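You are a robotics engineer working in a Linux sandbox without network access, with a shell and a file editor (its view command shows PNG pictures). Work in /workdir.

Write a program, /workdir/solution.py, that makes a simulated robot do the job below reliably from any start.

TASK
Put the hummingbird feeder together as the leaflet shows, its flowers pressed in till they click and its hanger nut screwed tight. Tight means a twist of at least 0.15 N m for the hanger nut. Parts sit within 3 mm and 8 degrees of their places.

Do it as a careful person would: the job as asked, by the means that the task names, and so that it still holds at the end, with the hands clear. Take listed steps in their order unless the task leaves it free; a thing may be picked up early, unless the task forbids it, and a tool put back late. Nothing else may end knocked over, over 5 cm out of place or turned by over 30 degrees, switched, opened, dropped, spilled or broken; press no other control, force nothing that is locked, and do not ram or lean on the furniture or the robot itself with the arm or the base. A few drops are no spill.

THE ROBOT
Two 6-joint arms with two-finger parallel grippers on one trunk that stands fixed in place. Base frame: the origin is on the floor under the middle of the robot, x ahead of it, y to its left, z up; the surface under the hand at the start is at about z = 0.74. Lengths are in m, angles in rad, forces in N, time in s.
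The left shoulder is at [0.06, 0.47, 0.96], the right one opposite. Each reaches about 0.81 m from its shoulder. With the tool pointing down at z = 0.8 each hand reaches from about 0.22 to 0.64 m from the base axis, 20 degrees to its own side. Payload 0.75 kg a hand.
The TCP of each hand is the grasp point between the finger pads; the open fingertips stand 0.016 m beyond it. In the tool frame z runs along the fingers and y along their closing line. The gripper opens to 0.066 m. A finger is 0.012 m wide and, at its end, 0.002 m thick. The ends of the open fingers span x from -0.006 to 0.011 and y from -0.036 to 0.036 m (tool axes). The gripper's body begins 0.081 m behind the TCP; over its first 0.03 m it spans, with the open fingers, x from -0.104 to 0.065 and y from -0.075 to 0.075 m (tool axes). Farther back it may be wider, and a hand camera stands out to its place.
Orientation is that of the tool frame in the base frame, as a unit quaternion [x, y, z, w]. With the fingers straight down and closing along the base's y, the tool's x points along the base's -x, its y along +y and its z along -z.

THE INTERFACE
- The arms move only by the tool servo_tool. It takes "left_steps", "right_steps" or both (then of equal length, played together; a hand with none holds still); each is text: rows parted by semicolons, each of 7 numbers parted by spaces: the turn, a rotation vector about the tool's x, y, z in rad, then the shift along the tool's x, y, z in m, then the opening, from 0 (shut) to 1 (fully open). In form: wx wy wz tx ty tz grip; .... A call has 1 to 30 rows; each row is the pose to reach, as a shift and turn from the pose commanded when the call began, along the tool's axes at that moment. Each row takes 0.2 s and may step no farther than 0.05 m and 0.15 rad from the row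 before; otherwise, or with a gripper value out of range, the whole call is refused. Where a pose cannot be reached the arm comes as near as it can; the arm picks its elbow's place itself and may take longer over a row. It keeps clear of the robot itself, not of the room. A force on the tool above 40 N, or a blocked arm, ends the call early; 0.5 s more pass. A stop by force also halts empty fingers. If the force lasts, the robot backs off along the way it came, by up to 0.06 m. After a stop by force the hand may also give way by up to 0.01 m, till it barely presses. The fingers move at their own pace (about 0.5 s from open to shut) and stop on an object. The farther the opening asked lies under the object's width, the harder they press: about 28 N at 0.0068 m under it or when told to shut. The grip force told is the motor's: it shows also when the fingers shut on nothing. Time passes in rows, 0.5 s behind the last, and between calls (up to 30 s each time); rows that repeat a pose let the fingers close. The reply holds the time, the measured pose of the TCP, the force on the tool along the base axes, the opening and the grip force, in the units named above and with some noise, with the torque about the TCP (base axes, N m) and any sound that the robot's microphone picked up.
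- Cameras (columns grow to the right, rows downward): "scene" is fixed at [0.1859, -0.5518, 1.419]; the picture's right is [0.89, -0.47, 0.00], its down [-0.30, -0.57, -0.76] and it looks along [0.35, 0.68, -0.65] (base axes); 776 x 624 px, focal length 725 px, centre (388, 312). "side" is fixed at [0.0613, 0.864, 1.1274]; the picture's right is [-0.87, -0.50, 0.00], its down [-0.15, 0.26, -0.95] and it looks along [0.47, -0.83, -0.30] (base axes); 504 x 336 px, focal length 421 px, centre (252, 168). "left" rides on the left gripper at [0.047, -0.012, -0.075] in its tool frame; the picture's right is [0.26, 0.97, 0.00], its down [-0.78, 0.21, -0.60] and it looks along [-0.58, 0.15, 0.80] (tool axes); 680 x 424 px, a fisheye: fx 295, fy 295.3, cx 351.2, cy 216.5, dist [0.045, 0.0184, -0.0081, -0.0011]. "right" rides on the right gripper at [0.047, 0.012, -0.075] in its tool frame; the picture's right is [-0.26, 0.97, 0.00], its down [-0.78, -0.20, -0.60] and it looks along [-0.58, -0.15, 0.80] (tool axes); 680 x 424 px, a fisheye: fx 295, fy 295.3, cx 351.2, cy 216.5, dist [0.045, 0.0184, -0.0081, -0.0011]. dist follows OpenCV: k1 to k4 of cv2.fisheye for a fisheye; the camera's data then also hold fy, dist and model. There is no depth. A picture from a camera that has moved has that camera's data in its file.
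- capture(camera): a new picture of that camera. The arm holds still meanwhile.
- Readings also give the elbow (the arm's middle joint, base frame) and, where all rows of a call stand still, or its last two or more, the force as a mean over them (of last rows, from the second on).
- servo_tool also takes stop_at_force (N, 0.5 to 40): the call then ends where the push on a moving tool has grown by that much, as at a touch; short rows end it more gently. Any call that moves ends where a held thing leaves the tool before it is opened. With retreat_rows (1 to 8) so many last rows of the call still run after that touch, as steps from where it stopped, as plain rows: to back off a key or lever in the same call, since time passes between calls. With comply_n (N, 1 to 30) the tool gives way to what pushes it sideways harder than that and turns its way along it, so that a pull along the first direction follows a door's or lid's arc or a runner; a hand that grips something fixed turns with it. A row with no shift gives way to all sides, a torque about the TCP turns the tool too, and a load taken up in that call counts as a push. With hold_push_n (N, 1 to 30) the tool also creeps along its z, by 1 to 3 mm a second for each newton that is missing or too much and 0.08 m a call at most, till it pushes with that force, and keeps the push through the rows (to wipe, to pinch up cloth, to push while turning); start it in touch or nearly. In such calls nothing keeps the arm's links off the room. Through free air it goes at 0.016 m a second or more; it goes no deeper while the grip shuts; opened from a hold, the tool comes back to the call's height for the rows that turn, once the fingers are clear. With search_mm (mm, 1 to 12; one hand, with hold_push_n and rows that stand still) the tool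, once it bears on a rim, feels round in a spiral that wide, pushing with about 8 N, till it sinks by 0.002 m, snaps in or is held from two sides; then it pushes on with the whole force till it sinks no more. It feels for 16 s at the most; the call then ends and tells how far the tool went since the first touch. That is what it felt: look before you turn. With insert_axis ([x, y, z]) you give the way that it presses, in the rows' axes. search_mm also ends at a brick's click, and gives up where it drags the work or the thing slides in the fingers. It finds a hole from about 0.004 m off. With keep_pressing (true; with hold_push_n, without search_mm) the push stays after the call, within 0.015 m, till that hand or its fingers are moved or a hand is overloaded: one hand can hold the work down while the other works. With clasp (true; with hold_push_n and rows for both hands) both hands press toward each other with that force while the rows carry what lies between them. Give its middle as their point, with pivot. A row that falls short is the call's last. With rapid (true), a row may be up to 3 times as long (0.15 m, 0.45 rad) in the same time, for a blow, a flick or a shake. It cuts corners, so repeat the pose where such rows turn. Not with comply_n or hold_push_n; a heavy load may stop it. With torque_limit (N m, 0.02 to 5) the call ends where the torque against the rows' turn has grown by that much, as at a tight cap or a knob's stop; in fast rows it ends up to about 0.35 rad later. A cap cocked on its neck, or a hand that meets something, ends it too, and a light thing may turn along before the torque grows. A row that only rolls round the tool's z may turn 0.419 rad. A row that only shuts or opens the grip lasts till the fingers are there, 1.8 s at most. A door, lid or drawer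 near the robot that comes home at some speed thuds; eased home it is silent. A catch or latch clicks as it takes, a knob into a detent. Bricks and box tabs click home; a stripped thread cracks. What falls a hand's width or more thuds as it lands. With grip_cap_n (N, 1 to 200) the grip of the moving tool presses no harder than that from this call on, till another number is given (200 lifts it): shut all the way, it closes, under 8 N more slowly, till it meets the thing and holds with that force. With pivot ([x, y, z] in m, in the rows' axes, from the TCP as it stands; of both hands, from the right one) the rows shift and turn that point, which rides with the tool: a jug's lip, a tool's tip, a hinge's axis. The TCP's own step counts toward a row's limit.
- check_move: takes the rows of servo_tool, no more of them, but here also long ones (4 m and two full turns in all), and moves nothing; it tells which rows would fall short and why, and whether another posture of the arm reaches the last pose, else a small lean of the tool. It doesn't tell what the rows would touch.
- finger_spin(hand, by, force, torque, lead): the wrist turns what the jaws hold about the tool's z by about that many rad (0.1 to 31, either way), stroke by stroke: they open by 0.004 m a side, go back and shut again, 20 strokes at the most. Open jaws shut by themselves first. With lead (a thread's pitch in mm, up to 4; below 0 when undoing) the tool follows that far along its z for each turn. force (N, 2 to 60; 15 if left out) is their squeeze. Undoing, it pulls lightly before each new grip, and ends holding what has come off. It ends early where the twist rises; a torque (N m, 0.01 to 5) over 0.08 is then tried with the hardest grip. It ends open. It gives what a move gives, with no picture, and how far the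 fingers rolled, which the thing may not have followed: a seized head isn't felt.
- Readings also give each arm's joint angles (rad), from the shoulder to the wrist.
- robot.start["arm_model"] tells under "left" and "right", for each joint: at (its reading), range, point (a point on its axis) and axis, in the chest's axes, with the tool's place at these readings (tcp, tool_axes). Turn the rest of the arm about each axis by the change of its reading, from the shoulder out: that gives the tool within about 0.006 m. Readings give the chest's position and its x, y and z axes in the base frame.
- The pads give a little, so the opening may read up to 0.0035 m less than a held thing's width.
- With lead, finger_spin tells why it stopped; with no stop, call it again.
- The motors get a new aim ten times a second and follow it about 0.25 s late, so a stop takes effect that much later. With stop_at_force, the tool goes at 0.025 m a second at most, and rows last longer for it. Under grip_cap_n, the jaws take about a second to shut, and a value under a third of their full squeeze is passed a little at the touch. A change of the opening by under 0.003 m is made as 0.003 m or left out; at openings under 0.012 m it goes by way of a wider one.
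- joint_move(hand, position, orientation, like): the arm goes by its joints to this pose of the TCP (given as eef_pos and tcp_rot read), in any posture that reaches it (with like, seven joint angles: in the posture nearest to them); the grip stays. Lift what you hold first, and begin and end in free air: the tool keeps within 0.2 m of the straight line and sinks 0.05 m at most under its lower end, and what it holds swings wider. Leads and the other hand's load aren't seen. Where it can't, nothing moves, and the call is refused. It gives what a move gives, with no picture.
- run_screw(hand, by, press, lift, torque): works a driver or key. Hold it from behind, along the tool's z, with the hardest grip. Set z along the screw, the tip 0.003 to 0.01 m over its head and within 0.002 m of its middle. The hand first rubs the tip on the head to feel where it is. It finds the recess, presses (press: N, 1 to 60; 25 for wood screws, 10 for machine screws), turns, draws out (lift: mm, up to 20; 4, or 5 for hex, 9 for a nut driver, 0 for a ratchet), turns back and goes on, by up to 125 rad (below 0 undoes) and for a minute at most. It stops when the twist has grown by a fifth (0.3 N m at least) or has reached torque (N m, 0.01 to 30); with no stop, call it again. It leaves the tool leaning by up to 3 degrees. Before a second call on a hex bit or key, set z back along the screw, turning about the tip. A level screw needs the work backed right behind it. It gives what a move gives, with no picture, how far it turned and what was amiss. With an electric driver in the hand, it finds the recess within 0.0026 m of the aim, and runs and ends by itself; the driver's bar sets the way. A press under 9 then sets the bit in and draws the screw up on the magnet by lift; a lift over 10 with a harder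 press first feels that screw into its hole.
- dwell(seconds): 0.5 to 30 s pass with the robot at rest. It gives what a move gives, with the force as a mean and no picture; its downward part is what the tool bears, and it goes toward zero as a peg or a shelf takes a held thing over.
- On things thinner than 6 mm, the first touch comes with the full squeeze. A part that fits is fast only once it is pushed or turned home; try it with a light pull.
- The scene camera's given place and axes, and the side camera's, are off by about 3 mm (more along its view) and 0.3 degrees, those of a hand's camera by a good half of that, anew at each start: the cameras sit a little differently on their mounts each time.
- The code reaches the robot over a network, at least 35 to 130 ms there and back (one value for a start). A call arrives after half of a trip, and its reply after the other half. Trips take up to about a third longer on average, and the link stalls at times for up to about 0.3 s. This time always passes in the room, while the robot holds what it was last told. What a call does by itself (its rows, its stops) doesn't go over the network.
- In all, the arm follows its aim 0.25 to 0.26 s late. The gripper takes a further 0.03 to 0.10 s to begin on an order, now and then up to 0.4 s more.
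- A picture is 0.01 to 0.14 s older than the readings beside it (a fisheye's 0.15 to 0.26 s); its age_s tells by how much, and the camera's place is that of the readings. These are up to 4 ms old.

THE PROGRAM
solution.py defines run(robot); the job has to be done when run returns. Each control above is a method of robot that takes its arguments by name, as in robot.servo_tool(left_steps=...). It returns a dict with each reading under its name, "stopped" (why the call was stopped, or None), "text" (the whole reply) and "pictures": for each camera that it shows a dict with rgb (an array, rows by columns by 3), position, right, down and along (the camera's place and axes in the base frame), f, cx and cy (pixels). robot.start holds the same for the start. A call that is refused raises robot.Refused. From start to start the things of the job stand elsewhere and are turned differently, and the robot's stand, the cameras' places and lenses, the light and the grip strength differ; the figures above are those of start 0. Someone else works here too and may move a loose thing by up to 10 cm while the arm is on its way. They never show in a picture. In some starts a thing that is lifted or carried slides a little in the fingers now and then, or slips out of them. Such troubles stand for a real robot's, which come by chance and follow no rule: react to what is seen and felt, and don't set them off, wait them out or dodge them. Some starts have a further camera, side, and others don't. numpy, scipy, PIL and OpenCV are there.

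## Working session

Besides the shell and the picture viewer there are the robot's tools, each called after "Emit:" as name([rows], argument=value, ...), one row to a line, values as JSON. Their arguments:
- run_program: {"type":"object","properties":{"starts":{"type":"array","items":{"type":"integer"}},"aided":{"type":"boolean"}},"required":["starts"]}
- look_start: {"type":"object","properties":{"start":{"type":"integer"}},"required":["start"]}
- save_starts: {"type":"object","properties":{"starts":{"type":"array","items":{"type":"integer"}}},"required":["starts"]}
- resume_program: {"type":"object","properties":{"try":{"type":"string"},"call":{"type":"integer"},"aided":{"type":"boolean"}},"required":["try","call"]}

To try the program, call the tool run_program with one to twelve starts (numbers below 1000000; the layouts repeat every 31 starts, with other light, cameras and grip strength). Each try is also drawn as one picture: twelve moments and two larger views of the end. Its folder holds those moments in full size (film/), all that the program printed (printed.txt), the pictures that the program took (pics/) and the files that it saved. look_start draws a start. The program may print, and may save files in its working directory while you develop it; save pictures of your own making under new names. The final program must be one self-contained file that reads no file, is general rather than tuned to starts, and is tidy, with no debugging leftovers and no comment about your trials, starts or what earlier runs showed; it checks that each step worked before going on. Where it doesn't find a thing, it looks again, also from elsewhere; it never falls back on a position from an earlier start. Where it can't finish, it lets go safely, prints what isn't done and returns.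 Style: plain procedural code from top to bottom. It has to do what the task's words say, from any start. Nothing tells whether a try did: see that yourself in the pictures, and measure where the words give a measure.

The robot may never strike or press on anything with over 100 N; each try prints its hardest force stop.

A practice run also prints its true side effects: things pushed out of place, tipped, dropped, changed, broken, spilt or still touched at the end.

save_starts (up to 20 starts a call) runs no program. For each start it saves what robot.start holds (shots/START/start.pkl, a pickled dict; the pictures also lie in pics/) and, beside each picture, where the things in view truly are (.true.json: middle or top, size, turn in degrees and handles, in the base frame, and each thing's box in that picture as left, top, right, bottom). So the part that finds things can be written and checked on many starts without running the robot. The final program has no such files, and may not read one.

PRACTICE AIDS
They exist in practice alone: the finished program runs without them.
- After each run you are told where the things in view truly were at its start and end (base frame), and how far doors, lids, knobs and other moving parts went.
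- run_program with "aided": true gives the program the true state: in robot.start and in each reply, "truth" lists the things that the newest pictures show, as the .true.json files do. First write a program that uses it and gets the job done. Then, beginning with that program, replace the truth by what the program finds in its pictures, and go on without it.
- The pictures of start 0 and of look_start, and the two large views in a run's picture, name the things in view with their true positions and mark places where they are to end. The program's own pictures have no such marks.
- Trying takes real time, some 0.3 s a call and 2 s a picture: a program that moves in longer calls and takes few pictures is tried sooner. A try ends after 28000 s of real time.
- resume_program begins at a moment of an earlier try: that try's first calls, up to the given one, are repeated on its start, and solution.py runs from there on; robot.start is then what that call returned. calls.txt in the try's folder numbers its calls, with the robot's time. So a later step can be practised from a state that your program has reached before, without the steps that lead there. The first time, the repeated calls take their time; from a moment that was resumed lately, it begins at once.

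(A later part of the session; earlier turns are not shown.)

```bash
cd /workdir && cat src/a_vision.py
```

```text
"""Assemble the hummingbird feeder: cover, five flowers, ant moat cup, hanger nut.

The arms' readings are some degrees off, so every part is measured in pictures by
fitting its outline, and each hand is steered by what a hand camera sees.
Lengths are in m and angles in rad. A pose is (rotation matrix, position); a part's
origin lies on its axis, at its foot.
"""
import time

import cv2
import numpy as np
from scipy.ndimage import gaussian_filter1d
from scipy.spatial.transform import Rotation

UP = np.array([0.0, 0.0, 1.0])
DEG = np.pi / 180
FIFTH = 2 * np.pi / 5

# The table, the height at which the hands cross it, and the places that they look at to search it.
TABLE = 0.74
TABLE_X = (0.17, 0.80)
TABLE_Y = (-0.50, 0.62)
CLEAR = 0.92
SPOTS = [np.array([x, y, TABLE]) for x in (0.33, 0.55) for y in (-0.3, -0.1, 0.1, 0.35)]

# The sizes of the parts.
ROD_TOP = 0.098
PORT_RADIUS = 0.0548
PORT_TOP = 0.0142
SLOT_PITCH = 0.047
SLOT_FLOOR = 0.009
FLOWER_TOP = 0.024
FLOWER_RIM = 0.0225
FLOWER_MIDDLE = UP * 0.016
NUT_RADIUS = 0.0129
NUT_BODY = 0.016
RADIUS = {"dish": 0.079, "cover": 0.103, "holder": 0.122, "cup": 0.025, "nut": 0.016, "flower": 0.013}
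YAW_PERIOD = {"cover": FIFTH, "flower": FIFTH, "nut": np.pi}

# The share of its outline that a picture has to show for a part to be recognised.
LEAST = {"dish": 0.3, "cover": 0.3, "holder": 0.42, "cup": 0.42, "nut": 0.42, "flower": 0.42, "free flower": 0.25}

# The cover's height on the dish. Over the cover: where a part is seated, and where it touches if it misses.
# How far off a part may come down and still go in.
COVER_SEAT = 0.027
SEAT = {"flower": 0.006, "cup": 0.030, "nut": 0.064}
TOUCH = {"flower": PORT_TOP, "cup": ROD_TOP - COVER_SEAT, "nut": ROD_TOP - COVER_SEAT}
PLAY = {"cover": 0.004, "flower": 0.0014, "cup": 0.002, "nut": 0.0025}

# The tilts at which a loose flower rests, and the slant of the fingers that take one from its side.
LYING = 76 * DEG
RESTS = np.array([0.0, LYING, np.pi])
SLANT = 50 * DEG

# How the parts are gripped, and the twist that tightens the nut (N m).
GRASP_HEIGHT = {"dish": 0.075, "cover": 0.024, "flower": 0.0245, "cup": 0.017, "nut": 0.012, "ring": 0.030}
GRASP_TILT = {"dish": 0.0, "cover": 0.0, "flower": 0.15, "cup": 0.15, "nut": 0.1}
OPEN = 0.066
OPENING = {"dish": OPEN, "cover": OPEN, "flower": 0.042, "free flower": 0.042, "cup": OPEN, "nut": 0.06, "ring": 0.042}
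WIDTHS = {"dish": (0.002, 0.008), "cover": (0.023, 0.037), "flower": (0.017, 0.029), "free flower": (0.011, 0.029),
          "cup": (0.038, 0.056), "nut": (0.02, 0.032)}
TWIST = 0.29

# The arms: half the friction's dead band in the three big joints, and an upward force that is more than friction (N).
DEAD_BAND = np.array([0.003, 0.011, 0.005])
BEARING = 10.0

# Points of the tool, and a row that stands still.
PINCH = np.array([0.003, 0.0, 0.009])
TIPS = np.array([0.0, 0.0, 0.016])
STILL = np.zeros(6)


class Unfinished(Exception):
    """A step of the job could not be done."""


# ---------------------------------------------------------------- geometry

def unit(v):
    return v / np.linalg.norm(v, axis=-1, keepdims=True)


def turn(vector):
    return Rotation.from_rotvec(vector).as_matrix()


def turn_vector(matrix):
    return Rotation.from_matrix(matrix).as_rotvec()


def heading(angle):
    angle = np.asarray(angle, float)
    return np.stack([np.cos(angle), np.sin(angle), 0 * angle], -1)


def bearing(v):
    return np.arctan2(v[1], v[0])


def wrap(angle, period=2 * np.pi):
    return (angle + period / 2) % period - period / 2


def level_pose(position, yaw=0.0):
    return turn(UP * yaw), np.array(position, float)


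def compose(a, b):
    return a[0] @ b[0], a[0] @ b[1] + a[1]


def invert(a):
    return a[0].T, -a[0].T @ a[1]


def place(pose, points):
    return np.asarray(points) @ pose[0].T + pose[1]


def flat_distance(a, b):
    return np.linalg.norm((np.asarray(a) - b)[..., :2], axis=-1)


def lean(a, b=UP):
    return np.arccos(np.clip(a @ b, -1, 1))


def level_grid(x_range, y_range, z, step):
    return np.stack(np.meshgrid(np.arange(*x_range, step), np.arange(*y_range, step), [z]), -1).reshape(-1, 3)


def crossing(eyes, points):
    """Where the lines of sight from the eyes through the points meet."""
    across = [np.eye(3) - np.outer(sight, sight) for sight in unit(np.array(points) - eyes)]
    return np.linalg.solve(sum(across), sum(a @ eye for a, eye in zip(across, eyes)))


# ---------------------------------------------------------------- pictures

def camera_pose(picture):
    axes = np.stack([picture["right"], picture["down"], picture["along"]], 1)
    return Rotation.from_matrix(axes).as_matrix(), np.array(picture["position"], float)


def make_view(picture):
    """Colour channels relative to the grey of the table, with the camera's data."""
    rgb = picture["rgb"].astype(np.float32)
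    top = rgb.max(2)
    grey = (top - rgb.min(2) < 0.3 * top) & (top > 70)
    rgb /= np.median(rgb[grey], axis=0) if grey.sum() > 1000 else 150.0
    r, g, b = cv2.split(rgb)
    smooth = cv2.GaussianBlur(rgb, (0, 0), 1.2)
    dark = cv2.morphologyEx(np.uint8(smooth.max(2) < 0.4), cv2.MORPH_OPEN, np.ones((7, 7), np.uint8))
    count, labels, stats, _ = cv2.connectedComponentsWithStats(dark)
    robot_parts = np.isin(labels, [i for i in range(1, count) if stats[i, cv2.CC_STAT_AREA] > 2500])
    axes, eye = camera_pose(picture)
    return {
        "axes": axes,
        "eye": eye,
        "focal": np.array([picture["f"], picture.get("fy", picture["f"])]),
        "centre": np.array([picture["cx"], picture["cy"]]),
        "dist": picture.get("dist"),
        "hidden": cv2.dilate(np.float32(robot_parts), np.ones((7, 7), np.uint8)),
        "light": (r + g + b) / 3,
        "r": r,
        "red": r - g,
        "warm": r - b,
        "yellow": g - b,
        "petal": g - 0.35 * r - 0.65 * b,
        "rgb": rgb,
    }


def pixels(view, points):
    q = (points - view["eye"]) @ view["axes"]
    if view["dist"] is None:
        return q[..., :2] / np.maximum(q[..., 2:], 1e-3) * view["focal"] + view["centre"]
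    radius = np.hypot(q[..., 0], q[..., 1]) + 1e-12
    angle = np.minimum(np.arctan2(radius, q[..., 2]), 1.5)
    bent = angle * np.polyval([*view["dist"][::-1], 1.0], angle ** 2)
    return q[..., :2] * (bent / radius)[..., None] * view["focal"] + view["centre"]


def sample(image, uv, outside=0.0):
    flat = np.clip(uv, -10, 5000).astype(np.float32).reshape(-1, 2)
    padded = np.resize(flat, (-(-len(flat) // 1024), 1024, 2))
    values = cv2.remap(image, padded, None, cv2.INTER_LINEAR, borderValue=float(outside))
    return values.ravel()[:len(flat)].reshape(uv.shape[:-1])


def colour_mask(view, colour):
    """1 where a pixel has the colour, 0 where not."""
    if "is_" + colour not in view:
        r, g, b = cv2.split(cv2.GaussianBlur(view["rgb"], (0, 0), 0.8))
        if colour == "red":
            mask = (r - g > 0.1 * r + 0.03) & (g - b < 0.3 * (r - g))
        elif colour == "yellow":
            mask = (g - b > 0.5 * g + 0.03) & (g > 0.68 * r)
        else:
            mask = (r - b > 0.22 * r + 0.03) & (g - b > 0.6 * (r - g)) & (r > 0.95 * g)
        view["is_" + colour] = np.float32(mask)
    return view["is_" + colour]


def hiding(view, mask):
    return dict(view, hidden=np.maximum(view["hidden"], cv2.dilate(mask, np.ones((3, 3)))))


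def without_flowers(view):
    return hiding(view, colour_mask(view, "yellow"))


def without_perch(view):
    return hiding(view, cv2.morphologyEx(colour_mask(view, "red"), cv2.MORPH_TOPHAT, np.ones((21, 21))))


# ---------------------------------------------------------------- outlines of the parts

def circle(radius, z, count, centre=(0.0, 0.0)):
    out = heading((np.arange(count) + 0.5) * 2 * np.pi / count)
    return out * radius + [centre[0], centre[1], z], np.cross(UP, out), out


def segment(a, b, count):
    a, b = np.array(a, float), np.array(b, float)
    return a + (b - a) * (np.arange(count)[:, None] + 0.5) / count, np.tile(unit(b - a), (count, 1))


def crease(points, tangents, outward, eye, keep=None):
    """Points of a sharp edge with the direction across it, as seen from the eye."""
    across = unit(np.cross(tangents, points - eye))
    across *= np.where((across * outward).sum(1) < 0, -1, 1)[:, None]
    return (points, across) if keep is None else (points[keep], across[keep])


def rim(radius, z, count, eye, side=0, centre=(0.0, 0.0)):
    """A round edge: all of it (side 0), the half that faces the eye (1) or the far half (-1)."""
    points, tangents, out = circle(radius, z, count, centre)
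    return crease(points, tangents, out, eye, side * (unit(eye - points) * out).sum(1) >= 0.03 * abs(side))


def tube(points, tangents, radius, eye):
    """Both flanks of a round bar."""
    sight = points - eye
    sight -= tangents * (sight * tangents).sum(1, keepdims=True)
    sine = np.minimum(radius / np.linalg.norm(sight, axis=1, keepdims=True), 0.99)
    side = unit(np.cross(tangents, sight)) * np.sqrt(1 - sine ** 2)
    across = np.vstack([side - unit(sight) * sine, -side - unit(sight) * sine])
    return np.vstack([points, points]) + radius * across, across


def petal_radius(angle):
    return 0.01192 + 0.00159 * np.cos(5 * angle)


def unhidden(edges, eye, is_solid):
    """Those points of the edges past which the eye sees the background and not the part itself."""
    points, across = (np.vstack(part) for part in zip(*edges))
    past = (points + across * 0.0007)[:, None] + unit(points - eye)[:, None] * np.linspace(-0.045, 0.045, 91)[:, None]
    clear = ~is_solid(*np.moveaxis(past, -1, 0)).any(1)
    return points[clear], across[clear]


def in_flower(x, y, z):
    flare = np.clip((z - 0.018) / 0.0043, 0, 1)
    width = 0.00865 + (petal_radius(np.arctan2(y, x)) - 0.00865) * flare
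    return (z > 0) & (z < FLOWER_TOP) & (np.hypot(x, y) < np.where(z < 0.0094, 0.0035, width))


def in_nut(x, y, z):
    width = np.interp(z, [NUT_BODY, 0.02, 0.023, 0.024], [NUT_RADIUS, 0.004, 0.004, 0])
    body = (z > NUT_BODY - 0.001) & (np.hypot(x, y) < width)
    return body | (np.hypot(np.hypot(x, z - 0.037) - 0.014, y) < 0.0018)


def flower_outline(eye, with_stem):
    angle = np.arange(50) * FIFTH / 10
    points = heading(angle) * petal_radius(angle)[:, None] + UP * FLOWER_TOP
    tangents = unit(np.roll(points, -1, 0) - np.roll(points, 1, 0))
    out = np.cross(tangents, UP)
    points[((eye - points) * out).sum(1) > 0, 2] -= 0.0017
    edges = [crease(points, tangents, out, eye), rim(0.00865, 0.0094, 28, eye),
             tube(*segment(UP * 0.0105, UP * 0.017, 4), 0.00865, eye)]
    if with_stem:
        edges += [rim(0.003, 0.0, 14, eye), tube(*segment(UP * 0.001, UP * 0.008, 5), 0.004, eye)]
    return [(unhidden(edges, eye, in_flower), "petal", 1), (rim(0.00135, 0.0169, 16, eye), "petal", -1)]


def nut_outline(eye):
    """From above the brass flank mirrors the table, so that only the shoulder shows an edge."""
    angle = np.linspace(-0.9, np.pi + 0.9, 26)
    out = np.stack([np.cos(angle), 0 * angle, np.sin(angle)], 1)
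    edges = [tube(out * 0.014 + UP * 0.037, np.cross([0, 1.0, 0], out), 0.0017, eye)]
    if lean(unit(eye)) < 0.6:
        edges += [rim(NUT_RADIUS, NUT_BODY, 60, eye)]
    else:
        edges += [rim(NUT_RADIUS, NUT_BODY, 40, eye, -1), rim(NUT_RADIUS, 0.0, 40, eye, 1),
                  tube(*segment(UP * 0.002, UP * 0.012, 5), NUT_RADIUS, eye)]
    return [(unhidden(edges, eye, in_nut), "yellow", 1)]


def cover_outline(eye):
    edges = [(tube(*circle(0.1003, 0.0075, 60)[:2], 0.0022, eye), "red", 1),
             (rim(0.0839, 0.0086, 60, eye, -1), "red", 1)]
    for k in range(5):
        out = heading((k + 0.5) * FIFTH)
        edges += [(rim(0.00436, 0.0119, 12, eye, 0, heading(k * FIFTH) * PORT_RADIUS), "red", -1),
                  (tube(*segment(out * 0.087 + UP * 0.0074, out * 0.096 + UP * 0.0074, 4), 0.0019, eye), "red", 1)]
    return edges


def dish_outline(eye):
    tip = crease(*circle(0.0018, ROD_TOP, 12), eye)
    far = (tip[0] * eye)[:, :2].sum(1) < -0.7 * 0.0018 * np.linalg.norm(eye[:2])
    return [(rim(0.0785, 0.0341, 90, eye), "light", 1), (rim(0.0522, -0.0005, 40, eye), "light", -1),
            (tube(*segment(UP * 0.04, UP * 0.094, 18), 0.0026, eye), "warm", 1),
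            ((tip[0][far], tip[1][far]), "warm", 1)]


def cup_outline(eye):
    return [(rim(0.0245, 0.026, 40, eye, -1), "red", 1), (rim(0.0219, 0.026, 40, eye), "r", -1),
            (rim(0.0233, 0.0033, 40, eye, 1), "red", 1),
            (tube(*segment(UP * 0.006, UP * 0.014, 3), 0.0237, eye), "red", 1),
            (tube(*segment(UP * 0.015, UP * 0.024, 3), 0.0242, eye), "red", 1),
            (rim(0.00784, 0.028, 16, eye), "r", 1), (rim(0.00322, 0.028, 10, eye), "r", -1)]


def holder_outline(eye):
    edges = []
    for axis, half, count in ((heading(0), 0.025, 10), (heading(np.pi / 2), 0.119, 36)):
        for out in (axis, -axis):
            middle, along = out * (0.144 - half), np.cross(UP, out) * half
            foot, top = (crease(*segment(middle - along + UP * z, middle + along + UP * z, count), out, eye)
                         for z in (0.0, 0.018))
            facing = (eye - middle) @ out
            edges.append((foot if facing > 0 else top, "warm", 1))
            if facing > 0.03:
                edges.append((top, "r", 1))
    return edges


def fingers_outline(eye):
    corners = np.array([[-0.02046, 0.0382, -0.04], [-0.0016, 0.0331, 0.0132],
                        [0.00905, 0.03585, 0.0138], [0.0144, 0.04625, -0.012]])
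    edges = []
    for side in (1, -1):
        a, b, c, d = corners * [1, side, 1]
        edges += [(crease(*segment(a, b, 24), [0, -side, 0], eye), "light", -1),
                  (crease(*segment(c, d, 16), [0, side, 1], eye), "light", -1)]
    return edges


def outline(kind, eye):
    """The edges of a part in its own frame: (points, across), channel, and 1 if the channel falls across them."""
    if kind in ("flower", "free flower"):
        return flower_outline(eye, with_stem=kind == "free flower")
    return {"nut": nut_outline, "cover": cover_outline, "dish": dish_outline, "cup": cup_outline,
            "holder": holder_outline, "fingers": fingers_outline}[kind](eye)


# ---------------------------------------------------------------- fitting outlines to pictures

def measure_edges(view, kind, pose, window):
    """For the outline's points in view: where they are, and how many pixels off the picture has the edge."""
    edges = outline(kind, place(invert(pose), view["eye"]))
    points = place(pose, np.vstack([e[0][0] for e in edges]))
    across = np.vstack([e[0][1] for e in edges]) @ pose[0].T
    scale = np.linalg.norm(points - view["eye"], axis=1) / view["focal"][0]
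    uv = pixels(view, points)
    step = pixels(view, points + across * scale[:, None]) - uv
    steps = np.arange(-window - 2, window + 2.01, 0.5)
    lines = uv[:, None] + steps[:, None] * step[:, None]
    bundle = lines + np.array([-1, 0, 1])[:, None, None, None] * (step[:, ::-1] * [1, -1])[:, None]
    profile = np.zeros(lines.shape[:2])
    first = 0
    for (part, _), channel, sign in edges:
        if len(part):
            rows = slice(first, first + len(part))
            profile[rows] = -sign * sample(view[channel], bundle[:, rows]).mean(0)
            first += len(part)
    slope = 2 * gaussian_filter1d(profile, 1.2, axis=1, order=1, mode="nearest")
    hidden = sample(view["hidden"], lines + 2 * np.sign(lines - view["centre"]), 1.0) > 0.1
    slope[hidden] = 0
    i = np.arange(len(points))
    k = np.argmax((slope * np.exp(-0.35 * (steps / window) ** 2))[:, 3:-3], 1) + 3
    for _ in range(2):
        k = k + (slope[i, k + 1] > slope[i, k]) - 1 * (slope[i, k - 1] > slope[i, k])
    a, b, c = slope[i, k - 1], slope[i, k], slope[i, k + 1]
    offset = steps[k] + 0.5 * np.clip(0.5 * (a - c) / np.minimum(a - 2 * b + c, -1e-9), -1, 1)
    shown = ~hidden[:, len(steps) // 2]
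    found = shown & (b > 0.02) & (a > 0) & (c > 0)
    return points, across / scale[:, None], offset, found, shown


def fit(view, kind, guess, slack, windows=(10, 6, 4, 3, 2, 2), pivot=None):
    """Fit a part's outline, starting at the guess.

    slack tells how far off the guess may be: tilt, yaw, sideways, height. The tilt is about the pivot.
    Gives the pose, the change that led to it, the share of the outline that agrees and the share in view.
    """
    pivot = guess[1] if pivot is None else pivot
    prior = np.diag(1 / np.array(slack, float)[[0, 0, 1, 2, 2, 3]] ** 2)
    change, pose = np.zeros(6), guess
    for window in windows:
        points, across, offset, found, shown = measure_edges(view, kind, pose, window)
        rows = np.column_stack([np.cross(points - pivot, across)[:, :2],
                                np.cross(points - pose[1], across) @ pose[0][:, 2], across])[found]
        step = np.zeros(6)
        for spread in max(0.5, window / 4) * np.array([4, 3, 2, 1.5, 1, 1, 1]):
            weighted = rows.T / (1 + ((offset[found] - rows @ step) / spread) ** 2) / max(0.7, window / 4) ** 2
            step = np.linalg.solve(weighted @ rows + prior, weighted @ offset[found] - prior @ change)
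        change += step
        tilt = turn([change[0], change[1], 0])
        pose = tilt @ guess[0] @ turn(UP * change[2]), pivot + tilt @ (guess[1] + change[3:] - pivot)
    agree = (abs(offset[found] - rows @ step) < max(1.0, window / 3)).sum()
    return {"pose": pose, "guess": guess, "change": change, "shown": shown.mean(), "votes": agree - 0.3 * shown.sum(),
            "score": agree / (shown.sum() + 0.25 * (~shown).sum() + 5)}


def fit_any_yaw(view, kind, guess, slack, windows=(16, 10, 6, 4, 3, 2, 2), pivot=None):
    period = YAW_PERIOD.get(kind)
    yaws = [0.0] if period is None else np.arange(6) * period / 6
    starts = [(guess[0] @ turn(UP * yaw), guess[1]) for yaw in yaws]
    fits = [fit(view, kind, start, slack, windows, pivot) for start in starts]
    return max(fits, key=lambda result: result["votes"])


def tumbled(middle, yaw, tilt):
    """The pose of a flower that is tilted so that its stem points toward the yaw."""
    axes = turn(UP * yaw) @ turn([0, -tilt, 0])
    return axes, middle - axes @ FLOWER_MIDDLE


def merit(result):
    """Of the poses of a fallen flower that have the same outline, the likeliest is a natural rest over the table."""
    sunk = max(0.0, TABLE - place(result["pose"], FLOWER_MIDDLE)[2])
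    return result["score"] - 0.2 * abs(RESTS - lean(result["pose"][0][:, 2])).min() - 20 * sunk


def fit_fallen(view, middle):
    """Fit a flower that may lie any way round."""
    def fit_from(start):
        axes, eye = compose(invert(start), (view["axes"], view["eye"]))
        result = fit(dict(view, axes=axes, eye=eye), "free flower", level_pose(np.zeros(3)), (0.3, 0.3, 0.01, 0.01),
                     search_windows(view, "flower", start[1]), FLOWER_MIDDLE)
        return dict(result, pose=compose(start, result["pose"]))

    fits = []
    for first in (0, 15):
        fits += [fit_from(tumbled(middle, yaw * DEG, tilt)) for yaw in range(first, 360, 30) for tilt in (*RESTS, 2.3)]
        fits.append(fit_from(max(fits, key=merit)["pose"]))
        middle = place(fits[-1]["pose"], FLOWER_MIDDLE)
    return max(fits, key=merit)


def search_pattern(kind):
    """The part's colour, points that should show it, points around that shouldn't, and the grid step."""
    if kind == "cover":
        inner = np.vstack([circle(r, 0.012, n)[0] for r, n in ((0.03, 6), (0.075, 14))])
        return "red", inner, circle(0.118, 0.005, 16)[0], 0.008
    if kind == "cup":
        inner = np.vstack([circle(0.019, z, 8)[0] for z in (0.008, 0.026)])
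        return "red", inner, circle(0.04, 0.014, 14)[0], 0.004
    if kind == "nut":
        inner = np.vstack([circle(0.009, z, 6)[0] for z in (0.004, 0.013)])
        return "brass", inner, np.vstack([circle(r, 0.006, 10)[0] for r in (0.024, 0.034)]), 0.003
    if kind == "flower":
        return "yellow", circle(0.006, 0.009, 8)[0], circle(0.024, 0.009, 10)[0], 0.003
    if kind == "dish":
        around = np.vstack([circle(r, z, 6)[0] for r, z in ((0.016, 0.05), (0.016, 0.08), (0.035, 0.02))])
        return "brass", segment(UP * 0.037, UP * 0.095, 10)[0], around, 0.002
    x = np.linspace(-0.108, 0.108, 7)
    inner = [[u, v, 0.018] for u in x for v in (-0.016, 0.016)]
    sides = [[u, v, 0.009] for u in x for v in (-0.048, 0.048)]
    ends = [[u, v, 0.009] for u in (-0.14, 0.14) for v in (-0.015, 0, 0.015)]
    return "brass", np.array(inner), np.array(sides + ends), 0.008


def candidates(view, kind, z, near, within, avoid=(), most=5):
    """Level poses at height z at which the picture has a patch of the part's colour and size."""
    colour, inner, around, step = search_pattern(kind)
    mask = colour_mask(view, colour)
    grid = level_grid(TABLE_X, TABLE_Y, z, step)
    grid = grid[flat_distance(grid, near) < within]
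    for centre, radius in avoid:
        grid = grid[flat_distance(grid, centre) > radius]
    close = cv2.dilate(mask, np.ones((25, 25) if kind in ("cover", "holder") else (5, 5), np.uint8))
    grid = grid[sample(close, pixels(view, grid + UP * inner[:, 2].mean())) > 0]
    if not len(grid):
        return []
    likely = np.where(view["hidden"] > 0, np.float32(0.3), mask)
    yaws = np.arange(0, 180, 10) * DEG if kind == "holder" else [0.0]
    scores = np.array([sample(likely, pixels(view, grid[:, None] + inner @ turn(UP * yaw).T), 0.3).mean(1)
                       - sample(likely, pixels(view, grid[:, None] + around @ turn(UP * yaw).T), 0.3).mean(1)
                       for yaw in yaws])
    best, poses = scores.max(0), []
    while len(poses) < most and best.max() > 0.3:
        i = np.argmax(best)
        poses.append(level_pose(grid[i], yaws[np.argmax(scores[:, i])]))
        best[flat_distance(grid, grid[i]) < min(RADIUS[kind], 0.04)] = -1
    return sorted(poses, key=lambda pose: flat_distance(pose[1], near)) if kind == "flower" else poses


def search_windows(view, kind, position):
    size = RADIUS[kind] * view["focal"][0] / np.linalg.norm(position - view["eye"])
    return np.maximum(2, np.round(min(0.3 * size, 20) * np.array([1, 0.7, 0.45, 0.3, 0.2, 0.1, 0.1])))


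def is_sane(result, doubt):
    return (np.hypot(*result["change"][:2]) < 2.5 * doubt[0] + 0.02 and abs(result["change"][5]) < 3 * doubt[1] + 0.008
            and result["shown"] > 0.3)


def find(view, kind, z, doubt, near=np.zeros(3), within=2.0, avoid=()):
    """The best fit of a part that stands level at height z, or None. doubt: the camera's tilt and height error."""
    best = None
    for guess in candidates(view, kind, z, near, within, avoid):
        slack = (doubt[0], 0.3, 0.03, doubt[1])
        result = fit_any_yaw(view, kind, guess, slack, search_windows(view, kind, guess[1]), view.get("pivot"))
        if is_sane(result, doubt) and (best is None or result["score"] > best["score"]):
            best = result
        if best is not None and best["score"] > 0.75:
            break
    return best if best is not None and best["score"] > 0.45 else None
```

```bash
cd /workdir && cat src/b_motion.py
```

```text
# ---------------------------------------------------------------- the hands

def make_hand(robot, name):
    """All that is known of a hand. Its read pose is corrected by a tilt and a lift that pictures tell."""
    hand = {"robot": robot, "name": name, "side": 1 if name == "left" else -1, "opening": OPEN,
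            "tilt": np.zeros(3), "lift": 0.0, "slack": np.zeros(3), "stretched": False, "clicked": False}
    hand["shoulder"] = np.array(robot.start["chest position"]) + [0.06, 0.47 * hand["side"], 0.0]
    note(hand, robot.start)
    hand["given mount"] = hand["mount"] = compose(invert(hand["pose"]), camera_pose(robot.start["pictures"][name]))
    return hand


def read(hand, key):
    return np.array(hand["reading"][hand["name"] + "_" + key], float)


def note(hand, reading):
    hand["reading"] = reading
    hand["pose"] = Rotation.from_quat(read(hand, "tcp_rot")).as_matrix(), read(hand, "eef_pos")
    return reading


def arm_plane(hand):
    return turn(UP * bearing(read(hand, "elbow") - hand["shoulder"]))


def tool(hand):
    return turn(arm_plane(hand) @ hand["tilt"]) @ hand["pose"][0], hand["pose"][1] + UP * hand["lift"]


def tool_at(point, yaw, tilt, grasp=PINCH):
    """The tool's pose with its grasp point there, the fingers leaning toward the yaw by the tilt."""
    axes = turn(UP * yaw) @ turn([0, -tilt, 0]) @ np.diag([-1.0, 1.0, -1.0])
    return axes, np.asarray(point) - axes @ grasp


def yaw_of(pose):
    """The yaw of a tool's pose, as tool_at takes it."""
    return bearing(-pose[0][:, 0])


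def shifted(pose, by):
    return pose[0], pose[1] + by


def wrist(hand, pose):
    return pose[1] - 0.2 * pose[0][:, 2] - hand["shoulder"]


def arm_angles(hand, pose):
    """The turn of the shoulder, its dip and the bend of the elbow."""
    w = wrist(hand, pose)
    half = np.arccos(min(np.linalg.norm(w) / 0.606, 0.999))
    return np.array([bearing(w), -np.arcsin(unit(w)[2]) - half, 2 * half])


def strain(hand, pose):
    """How awkward a pose is: over 1 the arm is stretched, the wrist straight or the gripper close to the trunk."""
    span, angles = np.linalg.norm(wrist(hand, pose)), arm_angles(hand, pose)
    forearm = heading(angles[0]) * np.cos(angles[1] + angles[2]) - UP * np.sin(angles[1] + angles[2])
    back = place(pose, [[0.08, 0.075, -0.1], [0.08, -0.075, -0.1]])[:, 0].min()
    excess = [(span - 0.55) / 0.04, (0.75 - lean(pose[0][:, 2], forearm)) / 0.45, (0.16 - back) / 0.02]
    return (np.maximum(0.0, excess) ** 2).sum()


def outward(hand, point):
    return bearing(np.asarray(point) - hand["shoulder"])


def view_pose(hand, point, distance=0.17):
    """An easy pose in which the fingers point at the point from that distance."""
    options = [(strain(hand, pose) + (tilt - 0.15) ** 2 + 0.3 * yaw ** 2, pose)
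               for tilt in np.arange(0, 40, 3) * DEG for yaw in np.array([0, 20, 40]) * DEG * hand["side"]
               for pose in [tool_at(point, outward(hand, point) + yaw, tilt, UP * distance / np.cos(tilt))]]
    return min(options, key=lambda option: option[0])[1]


def play(hand, rows, **options):
    """Run the rows. A joint that has moved is left at that edge of its friction's dead band."""
    before = arm_angles(hand, hand["pose"])
    text = "; ".join(" ".join(f"{value:.5f}" for value in (*row, hand["opening"] / OPEN)) for row in rows)
    reply = note(hand, hand["robot"].servo_tool(**{hand["name"] + "_steps": text}, **options))
    after = arm_angles(hand, hand["pose"])
    hand["slack"] = np.where(abs(after - before) > 0.003, DEAD_BAND * np.sign(after - before), hand["slack"])
    hand["stretched"] = min(before[2], after[2]) < 0.8
    hand["clicked"] |= "snap" in reply["text"] or "click" in reply["text"]
    return reply


def take_up(hand, wanted):
    """The extra joint turns that cross the friction's dead band, and the row that makes them."""
    extra = np.where(abs(wanted) > 0.0015, DEAD_BAND * np.sign(wanted) - hand["slack"], 0.0)
    axes, position = hand["pose"]
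    across = arm_plane(hand)[:, 1]
    joints = (UP, hand["shoulder"]), (across, hand["shoulder"]), (across, read(hand, "elbow"))
    twists = [np.concatenate([axis @ axes, np.cross(axis, position - point) @ axes]) for axis, point in joints]
    return extra, extra @ twists


def move(hand, pose, step=0.03, rest=0):
    """Go straight to the pose. The rows count from where the tool is read, which takes up the arm's sag."""
    while True:
        start, now = hand["pose"], tool(hand)
        way = np.concatenate([turn_vector(now[0].T @ pose[0]), (pose[1] - now[1]) @ start[0]])
        count = int(max(np.linalg.norm(way[:3]) / 0.11, np.linalg.norm(way[3:]) / step)) + 1
        rows = [way * min(k / count, 1) for k in range(1, min(count + rest, 30) + 1)]
        wanted = arm_angles(hand, compose(start, (turn(rows[-1][:3]), rows[-1][3:]))) - arm_angles(hand, start)
        extra, row = take_up(hand, wanted)
        hand["slack"] = np.clip(hand["slack"] + wanted + extra, -DEAD_BAND, DEAD_BAND)
        reply = play(hand, np.array(rows) + row)
        if count <= 30 or reply["stopped"]:
            return not reply["stopped"]


def descend(hand, pose, point, sideways=0.001):
    """Lower a point of the tool to its place in that pose, in steps that each also put it right sideways.

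    The steps all go down, so that the shoulder's friction keeps its side. After an overshoot they begin anew.
    A touch ends them. Tells whether the point has about got there.
    """
    for step in range(18):
        error = place(pose, point) - place(tool(hand), point)
        height, off = -error[2], flat_distance(error, 0.0) / sideways
        if step and read(hand, "contact_force")[2] > BEARING:
            ease(hand)
            return height < 0.005
        if step < 9 and height < (-0.001 if off > 2 else -0.002):
            height = 0.012
        elif height < (0.001 if off < 1 else -0.001):
            break
        else:
            height = min(height - 0.0007, height * (0.3 if off < 1 else 0.5), 0.012)
        if not move(hand, shifted(pose, UP * height), 0.01, 1):
            return False
    return True


def set_grip(hand, width):
    hand["opening"] = width
    play(hand, [STILL] * 3)
    return float(read(hand, "gripper_width"))


def travel(hand, pose, height):
    """Go to the pose by way of that height."""
    start = tool(hand)
    stops = [shifted(p, UP * (height - p[1][2])) for p in (start, pose) if p[1][2] < height - 0.01]
    return all(move(hand, stop, 0.025) for stop in stops + [pose])


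# ---------------------------------------------------------------- looking

def look(hand):
    """Take a picture once the hand has come to rest, which takes longer when the arm is or was nearly straight."""
    time.sleep(2.0 if hand["stretched"] else 0.5)
    hand["view"] = view = make_view(hand["robot"].capture(camera=hand["name"])["pictures"][hand["name"]])
    hand["pose"] = compose((view["axes"], view["eye"]), invert(hand["given mount"]))
    return aim_view(hand, view)


def aim_view(hand, view):
    pose = tool(hand)
    view["axes"], view["eye"] = compose(pose, hand["mount"])
    view["pivot"] = pose[1]
    return view


def calibrate_mount(hand, view):
    """Find how the camera sits on the hand from the edges of the open fingers."""
    own = dict(view, axes=hand["mount"][0], eye=hand["mount"][1], hidden=np.zeros_like(view["hidden"]))
    slack = (0.003, 0.003, 0.0015, 0.002)
    result = fit(own, "fingers", level_pose(np.zeros(3)), slack, (16, 12, 8, 5, 3, 2, 2), own["eye"])
    if result["score"] > 0.4:
        hand["mount"] = compose(invert(result["pose"]), hand["mount"])
    aim_view(hand, view)


def levelled(result):
    return result["guess"][0] @ turn(UP * result["change"][2]), result["guess"][1] + result["change"][3:]


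def correct(hand, view, result):
    """A part that stands level at a known height tells how the hand is off. Gives the part's pose."""
    hand["tilt"] = hand["tilt"] - arm_plane(hand).T @ (result["change"][:3] * [1, 1, 0])
    hand["lift"] = np.clip(hand["lift"] - result["change"][5], -0.008, 0.008)
    aim_view(hand, view)
    return shifted(levelled(result), -UP * result["change"][5])


def sight(hand, kind, expected, view=None, within=0.14, avoid=(), least=None):
    """Where the hand's camera sees a part at rest that is expected at about that pose; None if it doesn't."""
    view, least = view or look(hand), least or LEAST[kind]
    if kind == "free flower":
        result = fit(without_perch(view), kind, expected, (0.001, 0.1, 0.015, 0.015), (24, 18, 12, 8, 5, 3, 2, 2))
        return result["pose"] if result["score"] > least else None
    tells_tilt = kind not in ("flower", "holder")
    doubt = (0.04 if tells_tilt else 0.001, 0.004)
    slack, windows = (doubt[0], 0.3, 0.03, doubt[1]), search_windows(view, kind, expected[1])
    result = fit(view, kind, expected, slack, windows, view["pivot"])
    if result["score"] < 0.65 or not is_sane(result, doubt):
        others = [fit_any_yaw(view, kind, expected, slack, windows, view["pivot"]),
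                  find(view, kind, expected[1][2], doubt, expected[1], within, avoid)]
        result = max((other for other in others if other and is_sane(other, doubt) and other["score"] > least),
                     key=lambda other: other["score"], default=None)
    if not result:
        return None
    return correct(hand, view, result) if tells_tilt else levelled(result)


def creep_axis(hand, inward):
    return [round(float(v), 4) for v in hand["pose"][0].T @ unit(-UP - inward * arm_plane(hand)[:, 0])]


def press(hand, force, rows=8, inward=0.45, row=STILL, **options):
    """Creep down till the tool pushes with that force. The soft arm pushes straight down if it aims a little inward."""
    return play(hand, [row] * rows, hold_push_n=force, insert_axis=creep_axis(hand, inward), **options)
```

```bash
cd /workdir && sed -n 1,400p src/c_job.py
```

```text
def roll(hand, angle, step, **options):
    """Turn the tool about its own axis; a positive angle is clockwise from above."""
    count = int(abs(angle) / step) + 1
    return play(hand, [[0, 0, angle * min(k / count, 1), 0, 0, 0] for k in range(1, min(count + 1, 30) + 1)], **options)


def ease(hand):
    """Take the push off the tool."""
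    press(hand, 1, 6)
    play(hand, [[0, 0, 0, *np.array(creep_axis(hand, 0.45)) * -0.004]])


def let_go(hand, opening):
    ease(hand)
    set_grip(hand, opening)


def rise(hand, by):
    return move(hand, shifted(tool(hand), UP * by), 0.012)


def park(hand):
    goal = tool_at([0.28, 0.42 * hand["side"], 1.0], 0.0, 0.0)
    if np.linalg.norm(tool(hand)[1] - goal[1]) > 0.04:
        travel(hand, goal, CLEAR)


def choose_hand(hands, *points):
    """The hand that has the shorter way to the points. The other one gets out of the way."""
    near, *others = sorted(hands, key=lambda hand: flat_distance(points, hand["shoulder"]).max())
    for other in others:
        park(other)
    return near


# ---------------------------------------------------------------- finding the parts

def foot_height(world, kind):
    return TABLE + {"flower": SLOT_FLOOR, "cover": COVER_SEAT * world["covered"]}.get(kind, 0.0)


def slots(world):
    return place(world["holder"], [[k * SLOT_PITCH, 0, SLOT_FLOOR] for k in range(-2, 3)])


def look_alikes(world, kind):
    """Places where a patch of that part's colour is something else."""
    return [(world["cover"][1], RADIUS["cover"])] if kind in ("flower", "cup", "nut") and "cover" in world else []


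def guesses(hands, world, kind):
    """Where the part may stand: where it was last seen, then what the hands find as they look over the table."""
    z, avoid = foot_height(world, kind), look_alikes(world, kind)
    last = world.get(kind, level_pose([0.45, 0.0, z]))
    if kind in world:
        yield last
    for spot in sorted(SPOTS, key=lambda spot: flat_distance(spot, last[1])):
        hand = choose_hand(hands, spot)
        travel(hand, view_pose(hand, spot, 0.22), CLEAR)
        result = find(look(hand), kind, z, (0.02, 0.005), last[1], avoid=avoid)
        if result:
            yield levelled(result)


def locate(hands, world, kind, *targets):
    """Bring a hand over a standing part. Gives the hand and the part's pose as that hand sees it.

    A flower has to fit closely, since one that lies on its face has nearly the same outline.
    """
    z, least = foot_height(world, kind), 0.65 if kind == "flower" else None
    for guess in guesses(hands, world, kind):
        pose = guess
        for _ in range(3):
            aim = pose[1] * [1, 1, 0] + UP * z
            hand = choose_hand(hands, aim, *targets)
            hand["opening"] = OPEN
            travel(hand, view_pose(hand, aim), CLEAR)
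            pose = sight(hand, kind, (pose[0], aim), avoid=look_alikes(world, kind), least=least)
            if pose is None:
                break
            if flat_distance(pose[1], aim) < 0.06:
                world[kind] = pose[0], pose[1] * [1, 1, 0] + UP * z
                return hand, pose
    raise Unfinished(f"the {kind} was not found standing on the table")


def survey(hands, world):
    """Calibrate both hand cameras and get a first idea of where the parts are."""
    for hand in hands:
        travel(hand, tool_at([0.33, 0.02 + 0.24 * hand["side"], 0.99], 0.0, 0.0), CLEAR)
        calibrate_mount(hand, look(hand))
    scene = make_view(hands[0]["robot"].capture(camera="scene")["pictures"]["scene"])
    for kind in ("cover", "dish", "holder", "cup", "nut"):
        result = find(scene, kind, TABLE, (0.002, 0.001), avoid=look_alikes(world, kind))
        if result:
            world[kind] = levelled(result)
    locate(hands, world, "holder")
    world["flower"] = level_pose(max(slots(world), key=lambda slot: slot[1]))


def site_cost(hands, world, points):
    """How bad the places are for the feeder: it should stand free, within easy reach of both hands."""
    things = [*place(world["holder"], segment([-0.11, 0, 0], [0.11, 0, 0], 12)[0])]
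    things += [world[kind][1] for kind in ("cup", "nut") if kind in world]
    room = flat_distance(points[:, None], np.array(things)).min(1)
    if "cover" in world:
        room = np.minimum(room, flat_distance(points, world["cover"][1]) - 0.06)
    reach_left, reach_right = (flat_distance(points, hand["shoulder"]) for hand in hands)
    return reach_right + 2 * np.maximum(0, reach_left - 0.54) + 2 * np.maximum(0, 0.15 - room)


def choose_site(hands, world):
    grid = level_grid((0.325, 0.46), (-0.01, 0.25), TABLE, 0.005)
    return grid[np.argmin(site_cost(hands, world, grid))]


# ---------------------------------------------------------------- picking up and putting down

def is_holding(hand):
    return hand["opening"] == 0 and read(hand, "gripper_width") > 0.002


def grasp_point(kind, part):
    """Where the pads take the part. The more a flower lies on its face, the nearer that is to its stem."""
    if kind == "free flower":
        return place(part, UP * (FLOWER_RIM + 0.0125 * min(0.0, part[0][2, 2]))) + UP * 0.003
    return part[1] + UP * GRASP_HEIGHT[kind]


def crowding(pose, points):
    """How much the tapering fingers and the gripper's body crowd the points; over 1 they may brush one."""
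    x, y, z = place(invert(pose), np.reshape(points, (-1, 3))).T
    back = TIPS[2] - z
    fingers = [x - 0.009 - 0.21 * back, -x - 0.36 * back, abs(y) - 0.019 - 0.4 * back, -back]
    body = [x - 0.068, -x - 0.104, abs(y) - 0.075, z + 0.078]
    gaps = np.linalg.norm(np.maximum(0.0, [fingers, body]), axis=1).min(0)
    return (np.maximum(0.0, 2.2 - gaps / 0.005) ** 2).sum()


def effort(hand, pose, obstacles):
    """How hard it is to put a part down in that pose of the tool."""
    turned = wrap(yaw_of(pose) - outward(hand, pose[1]) - 0.4 * hand["side"])
    return strain(hand, pose) + 0.3 * turned ** 2 + crowding(pose, obstacles)


def beside_seat(world, kind):
    """What the fingers have to keep clear of at that part's seat: for a flower, the rod's tip."""
    return [world["cover"][1] + UP * (ROD_TOP - COVER_SEAT)] if kind == "flower" else []


def plan_grasp(hand, world, kind, part, target):
    """The tool's axes for a grasp that is easy both at the part and at its target."""
    options, side = [], hand["side"]
    for tilt in np.arange(0, 41, 2.5) * DEG:
        there = min(strain(hand, tool_at(target, outward(hand, target) + yaw * side, tilt)) for yaw in (0.3, 0.8))
        for yaw in np.arange(-60, 61, 10) * DEG:
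            pose = tool_at(grasp_point(kind, part), outward(hand, part[1]) + yaw, tilt)
            if kind == "flower":
                yaws = seat_of(world, kind)[1] + yaw_of(pose) - bearing(part[0][:, 0])
                there = min(effort(hand, tool_at(target, other, tilt), beside_seat(world, kind)) for other in yaws)
            cost = strain(hand, pose) + there + 4 * (tilt - GRASP_TILT[kind]) ** 2 + 0.2 * (yaw - 0.3 * side) ** 2
            if kind == "nut":
                cost += 2 * max(0.0, abs(pose[0][:, 1] @ part[0][:, 0]) - 0.3) ** 2
            options.append((cost, pose[0]))
    return min(options, key=lambda option: option[0])[1]


def reach(hand, kind, part, axes):
    """Bring the open fingers round the part, looking at each step. Gives its pose, or None if it has gone.

    The last look only refines the pose, since the fingers may then hide much of the part.
    """
    def grasp_pose(back):
        return axes, grasp_point(kind, part) - axes @ (PINCH + UP * back)

    hand["opening"] = OPENING[kind]
    move(hand, grasp_pose(0.075), 0.02)
    for back, is_last in ((0.028, False), (0.0, False), (0.0, True)):
        seen = sight(hand, kind, part, within=0.02)
        if seen is not None and flat_distance(seen[1], part[1]) < 0.025:
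            part = seen
        elif not is_last:
            return None
        if back:
            move(hand, grasp_pose(back), 0.015, 1)
        elif not descend(hand, grasp_pose(0.0), PINCH, 0.0015):
            return None
    return part


def refit(hand, kind, view):
    """Measure how the part lies in the fingers, in which it may have slid. Tells whether it was recognised."""
    shape = "free flower" if kind == "flower" else kind
    now = tool(hand)
    guess, pivot = compose(now, hand["grasped"]), place(now, PINCH)
    slack = (0.03, 0.1, 0.003, 0.002) if kind == "cover" else (0.004, 0.1, 0.002, 0.0002)
    best = fit(view, shape, guess, slack, (10, 6, 4, 3, 2, 2), pivot)
    for angle, drop in ((0.0, 0.0), (-0.2, 0.0), (0.2, 0.0), (0.0, 0.007)):
        swing = turn(now[0][:, 1] * angle)
        start = swing @ guess[0], pivot + swing @ (guess[1] - pivot) - UP * drop
        other = fit(view, shape, start, (0.12, 0.2, 0.008, 0.008), (22, 16, 10, 6, 4, 3, 2, 2), pivot)
        axes, position = other["pose"]
        slid = np.linalg.norm(position - guess[1]) > 0.004 or lean(axes[:, 2], guess[0][:, 2]) > 0.1
        if (slid or best["score"] < 0.4) and other["score"] > best["score"] + 0.05:
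            best = other
    if best["score"] > 0.35:
        hand["held"] = compose(invert(now), best["pose"])
    return best["score"] > 0.35


def grasp(hand, kind, part, axes):
    """Shut the fingers on the part, which they centre between them. Tells whether they have it."""
    part = reach(hand, kind, part, axes)
    if part is None:
        return False
    centred = shifted(part, -tool(hand)[0][:, 1] * place(invert(tool(hand)), grasp_point(kind, part))[1])
    hand["held"] = hand["grasped"] = compose(invert(tool(hand)), centred)
    hand["source"] = part[1]
    if not WIDTHS[kind][0] < set_grip(hand, 0.0) < WIDTHS[kind][1]:
        set_grip(hand, OPENING[kind])
    return is_holding(hand)


def withdraw(hand):
    move(hand, shifted(tool(hand), tool(hand)[0][:, 2] * -0.05), 0.015)


def pick(hands, world, kind, target):
    """Find the part and lift it. Gives the hand."""
    for _ in range(5):
        hand, part = locate(hands, world, kind, target)
        if grasp(hand, kind, part, plan_grasp(hand, world, kind, part, target)):
            rise(hand, 0.035)
            if is_holding(hand) and refit(hand, kind, look(hand)) or kind == "flower":
                return hand
            if is_holding(hand):
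                sink(hand)
            set_grip(hand, OPENING[kind])
        withdraw(hand)
    raise Unfinished(f"the {kind} could not be picked up")


def held_pose(hand):
    return compose(tool(hand), hand["held"])


def holding_at(hand, position, yaw):
    """The tool's pose that has the held part level at that position."""
    return compose(level_pose(position, yaw), invert(hand["held"]))


def plan_yaw(hand, position, yaws=np.arange(0, 360, 10) * DEG, obstacles=()):
    """Of the part's possible yaws at that position, the one that is easiest for the arm."""
    return min(yaws, key=lambda yaw: effort(hand, holding_at(hand, position, yaw), obstacles))


def carry(hand, position, yaw, clearance):
    """Take the held part to the position, with its foot that far over the table on the way."""
    pose = holding_at(hand, position, yaw)
    travel(hand, pose, TABLE + clearance + pose[1][2] - position[2])
    return is_holding(hand)


def sink(hand):
    """Let the tool creep down till it or what it holds rests on something."""
    row = take_up(hand, np.array([0.0, 1.0, 1.0]))[1]
    for step in range(8):
        before, holding = hand["pose"][1][2], is_holding(hand)
        press(hand, 3, 10, 0.07, row * (step == 0))
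        if before - hand["pose"][1][2] < 0.006 or holding != is_holding(hand):
            break


def put_down(hand, position, clearance):
    yaw = plan_yaw(hand, position)
    if carry(hand, position + UP * 0.02, yaw, clearance):
        descend(hand, holding_at(hand, position + UP * 0.008, yaw), hand["held"][1], 0.004)
        if is_holding(hand):
            sink(hand)
            ease(hand)
    set_grip(hand, OPEN)
    rise(hand, 0.05)


def next_aim(kind, misses):
    """Where the hole most likely is, given the offsets at which the part has missed it."""
    grid = level_grid((-4, 4.1), (-4, 4.1), 0.0, 0.25)
    chance = (1 + flat_distance(grid, 0.0) ** 2 / 4) ** -2
    for miss in misses:
        chance *= 1 - 0.8 * np.exp(-flat_distance(grid, miss / PLAY[kind]) ** 2 / 1.2)
    return grid[np.argmax(chance)] * PLAY[kind]


def lower_onto(hand, seat, yaw, touch):
    """Lower the held part to just over the height at which it would touch if it missed, then let it sink.

    Tells whether it has gone in.
    """
    descend(hand, holding_at(hand, seat + UP * (touch + 0.003), yaw), hand["held"][1], 0.0008)
    if is_holding(hand):
        sink(hand)
    return is_holding(hand) and -0.008 < held_pose(hand)[1][2] - seat[2] < min(0.55 * touch, 0.012)


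# ---------------------------------------------------------------- a flower that has fallen

def is_astray(world, flower):
    """Tells whether what looks like a flower is neither the nut, nor in the holder, nor in a filled port."""
    middle = place(flower, FLOWER_MIDDLE)
    in_holder = flat_distance(slots(world), middle).min() < 0.03 and lean(flower[0][:, 2]) < 0.6
    in_port = any(flat_distance(seat_of(world, "flower", port)[0], middle) < 0.015 for port in world["filled"])
    return not in_holder and not in_port and flat_distance(world["nut"][1], middle) > 0.03


def strays(hand, world, spot, distance, within):
    """Look down at the spot. Gives the poses of the flowers that lie astray near it, the surest first."""
    hand["opening"] = OPEN
    travel(hand, view_pose(hand, spot, distance), CLEAR if flat_distance(tool(hand)[1], spot) > 0.1 else TABLE)
    view = look(hand)
    if flat_distance(spot, world["cover"][1]) < 0.15:
        see_feeder(hand, world, view)
    patches, view = candidates(view, "flower", spot[2], spot, within, (), 12), without_perch(view)
    fits = [fit_fallen(view, patch[1] + UP * 0.009) for patch in patches]
    distinct = []
    for result in sorted(fits, key=merit, reverse=True):
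        if merit(result) > 0.5 and all(flat_distance(result["pose"][1], other[1]) > 0.03 for other in distinct):
            distinct.append(result["pose"])
    return [pose for pose in distinct if is_astray(world, pose)]


def find_fallen(hands, world, worker, near):
    """Search for a fallen flower. Gives the hand that is to take it, if possible the worker, and the flower's pose."""
    for spot in [near, *sorted(SPOTS, key=lambda spot: flat_distance(spot, near))]:
        found = strays(choose_hand(hands, spot), world, spot * [1, 1, 0] + UP * (TABLE + 0.015), 0.17, 0.22)
        for middle in sorted((place(pose, FLOWER_MIDDLE) for pose in found), key=lambda p: flat_distance(p, near)):
            is_handy = (flat_distance([worker["shoulder"], meeting_place(hands, world)], middle) < [0.62, 0.05]).any()
            hand = choose_hand(hands, worker["shoulder"] if is_handy else middle)
            for flower in strays(hand, world, middle - UP * 0.009, 0.11, 0.04):
                return hand, flower
    return None, None


def clutter(world):
    """Points on the feeder and on the things that stand about it."""
    feeder = [circle(0.1, 0.008, 60)[0], circle(PORT_RADIUS, 0.02, 20)[0], segment(UP * 0.02, UP * 0.075, 6)[0]]
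    holder = [segment([-0.12, y, 0.018], [0.12, y, 0.018], 24)[0] for y in (-0.022, 0.022)]
    others = [place(world[kind], circle(RADIUS[kind], 0.026, 8)[0]) for kind in ("cup", "nut") if kind in world]
    return np.vstack([place(world["cover"], np.vstack(feeder)), place(world["holder"], np.vstack(holder)), *others])


def meeting_place(hands, world):
    """A free place on the table that both hands reach."""
    grid = level_grid((0.27, 0.5), (-0.2, 0.2), TABLE, 0.005)
    room = flat_distance(grid[:, None], clutter(world)).min(1)
    farther = np.maximum(*(flat_distance(grid, hand["shoulder"]) for hand in hands))
    return grid[np.argmin(farther + (room < 0.05))]


def free_pose(hand, world, point, misfit):
    """The tool's pose at the point that is easy, clear of the things about, and has little of that misfit."""
    obstacles = clutter(world)
    poses = [tool_at(point, outward(hand, point) + yaw, tilt)
             for tilt in np.arange(-25, 46, 5) * DEG for yaw in np.arange(-110, 111, 10) * DEG]
    return min(poses, key=lambda pose: strain(hand, pose) + 0.15 * crowding(pose, obstacles) + misfit(pose[0])
               + 0.05 * wrap(yaw_of(pose) - outward(hand, point)) ** 2)


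def plan_fetch(hand, world, flower):
    """The tool's axes for a steep grasp across a fallen flower."""
    def misfit(axes):
        return 2 * lean(-axes[:, 2]) ** 2 + 3 * (axes[:, 1] @ flower[0][:, 2]) ** 2

    return free_pose(hand, world, grasp_point("free flower", flower), misfit)[0]


def draw_clear(hand, world):
    """Draw the held flower out from under the perch, if it lies there."""
    middle = place(held_pose(hand), FLOWER_MIDDLE)
    short = RADIUS["cover"] + 0.025 - flat_distance(middle, world["cover"][1])
    if short > 0 and middle[2] < TABLE + 0.022:
        move(hand, shifted(tool(hand), heading(bearing(middle - world["cover"][1])) * short + UP * 0.003), 0.008, 1)


def lay_down(hand, world, spot, facing):
    """Put the held flower down, as nearly on its side and with its stem toward the facing as the arm can."""
    def misfit(axes):
        return 2 * lean(axes @ hand["held"][0][:, 2], tumbled(spot, facing, LYING)[0][:, 2]) ** 2

    pose = free_pose(hand, world, spot + UP * 0.015, misfit)
    if travel(hand, view_pose(hand, spot), CLEAR) and move(hand, shifted(pose, UP * 0.06), 0.02):
        if descend(hand, shifted(pose, UP * 0.01), PINCH, 0.004):
            sink(hand)
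            ease(hand)
    set_grip(hand, OPENING["flower"])
    withdraw(hand)


def pick_fallen(hands, world, seat):
```

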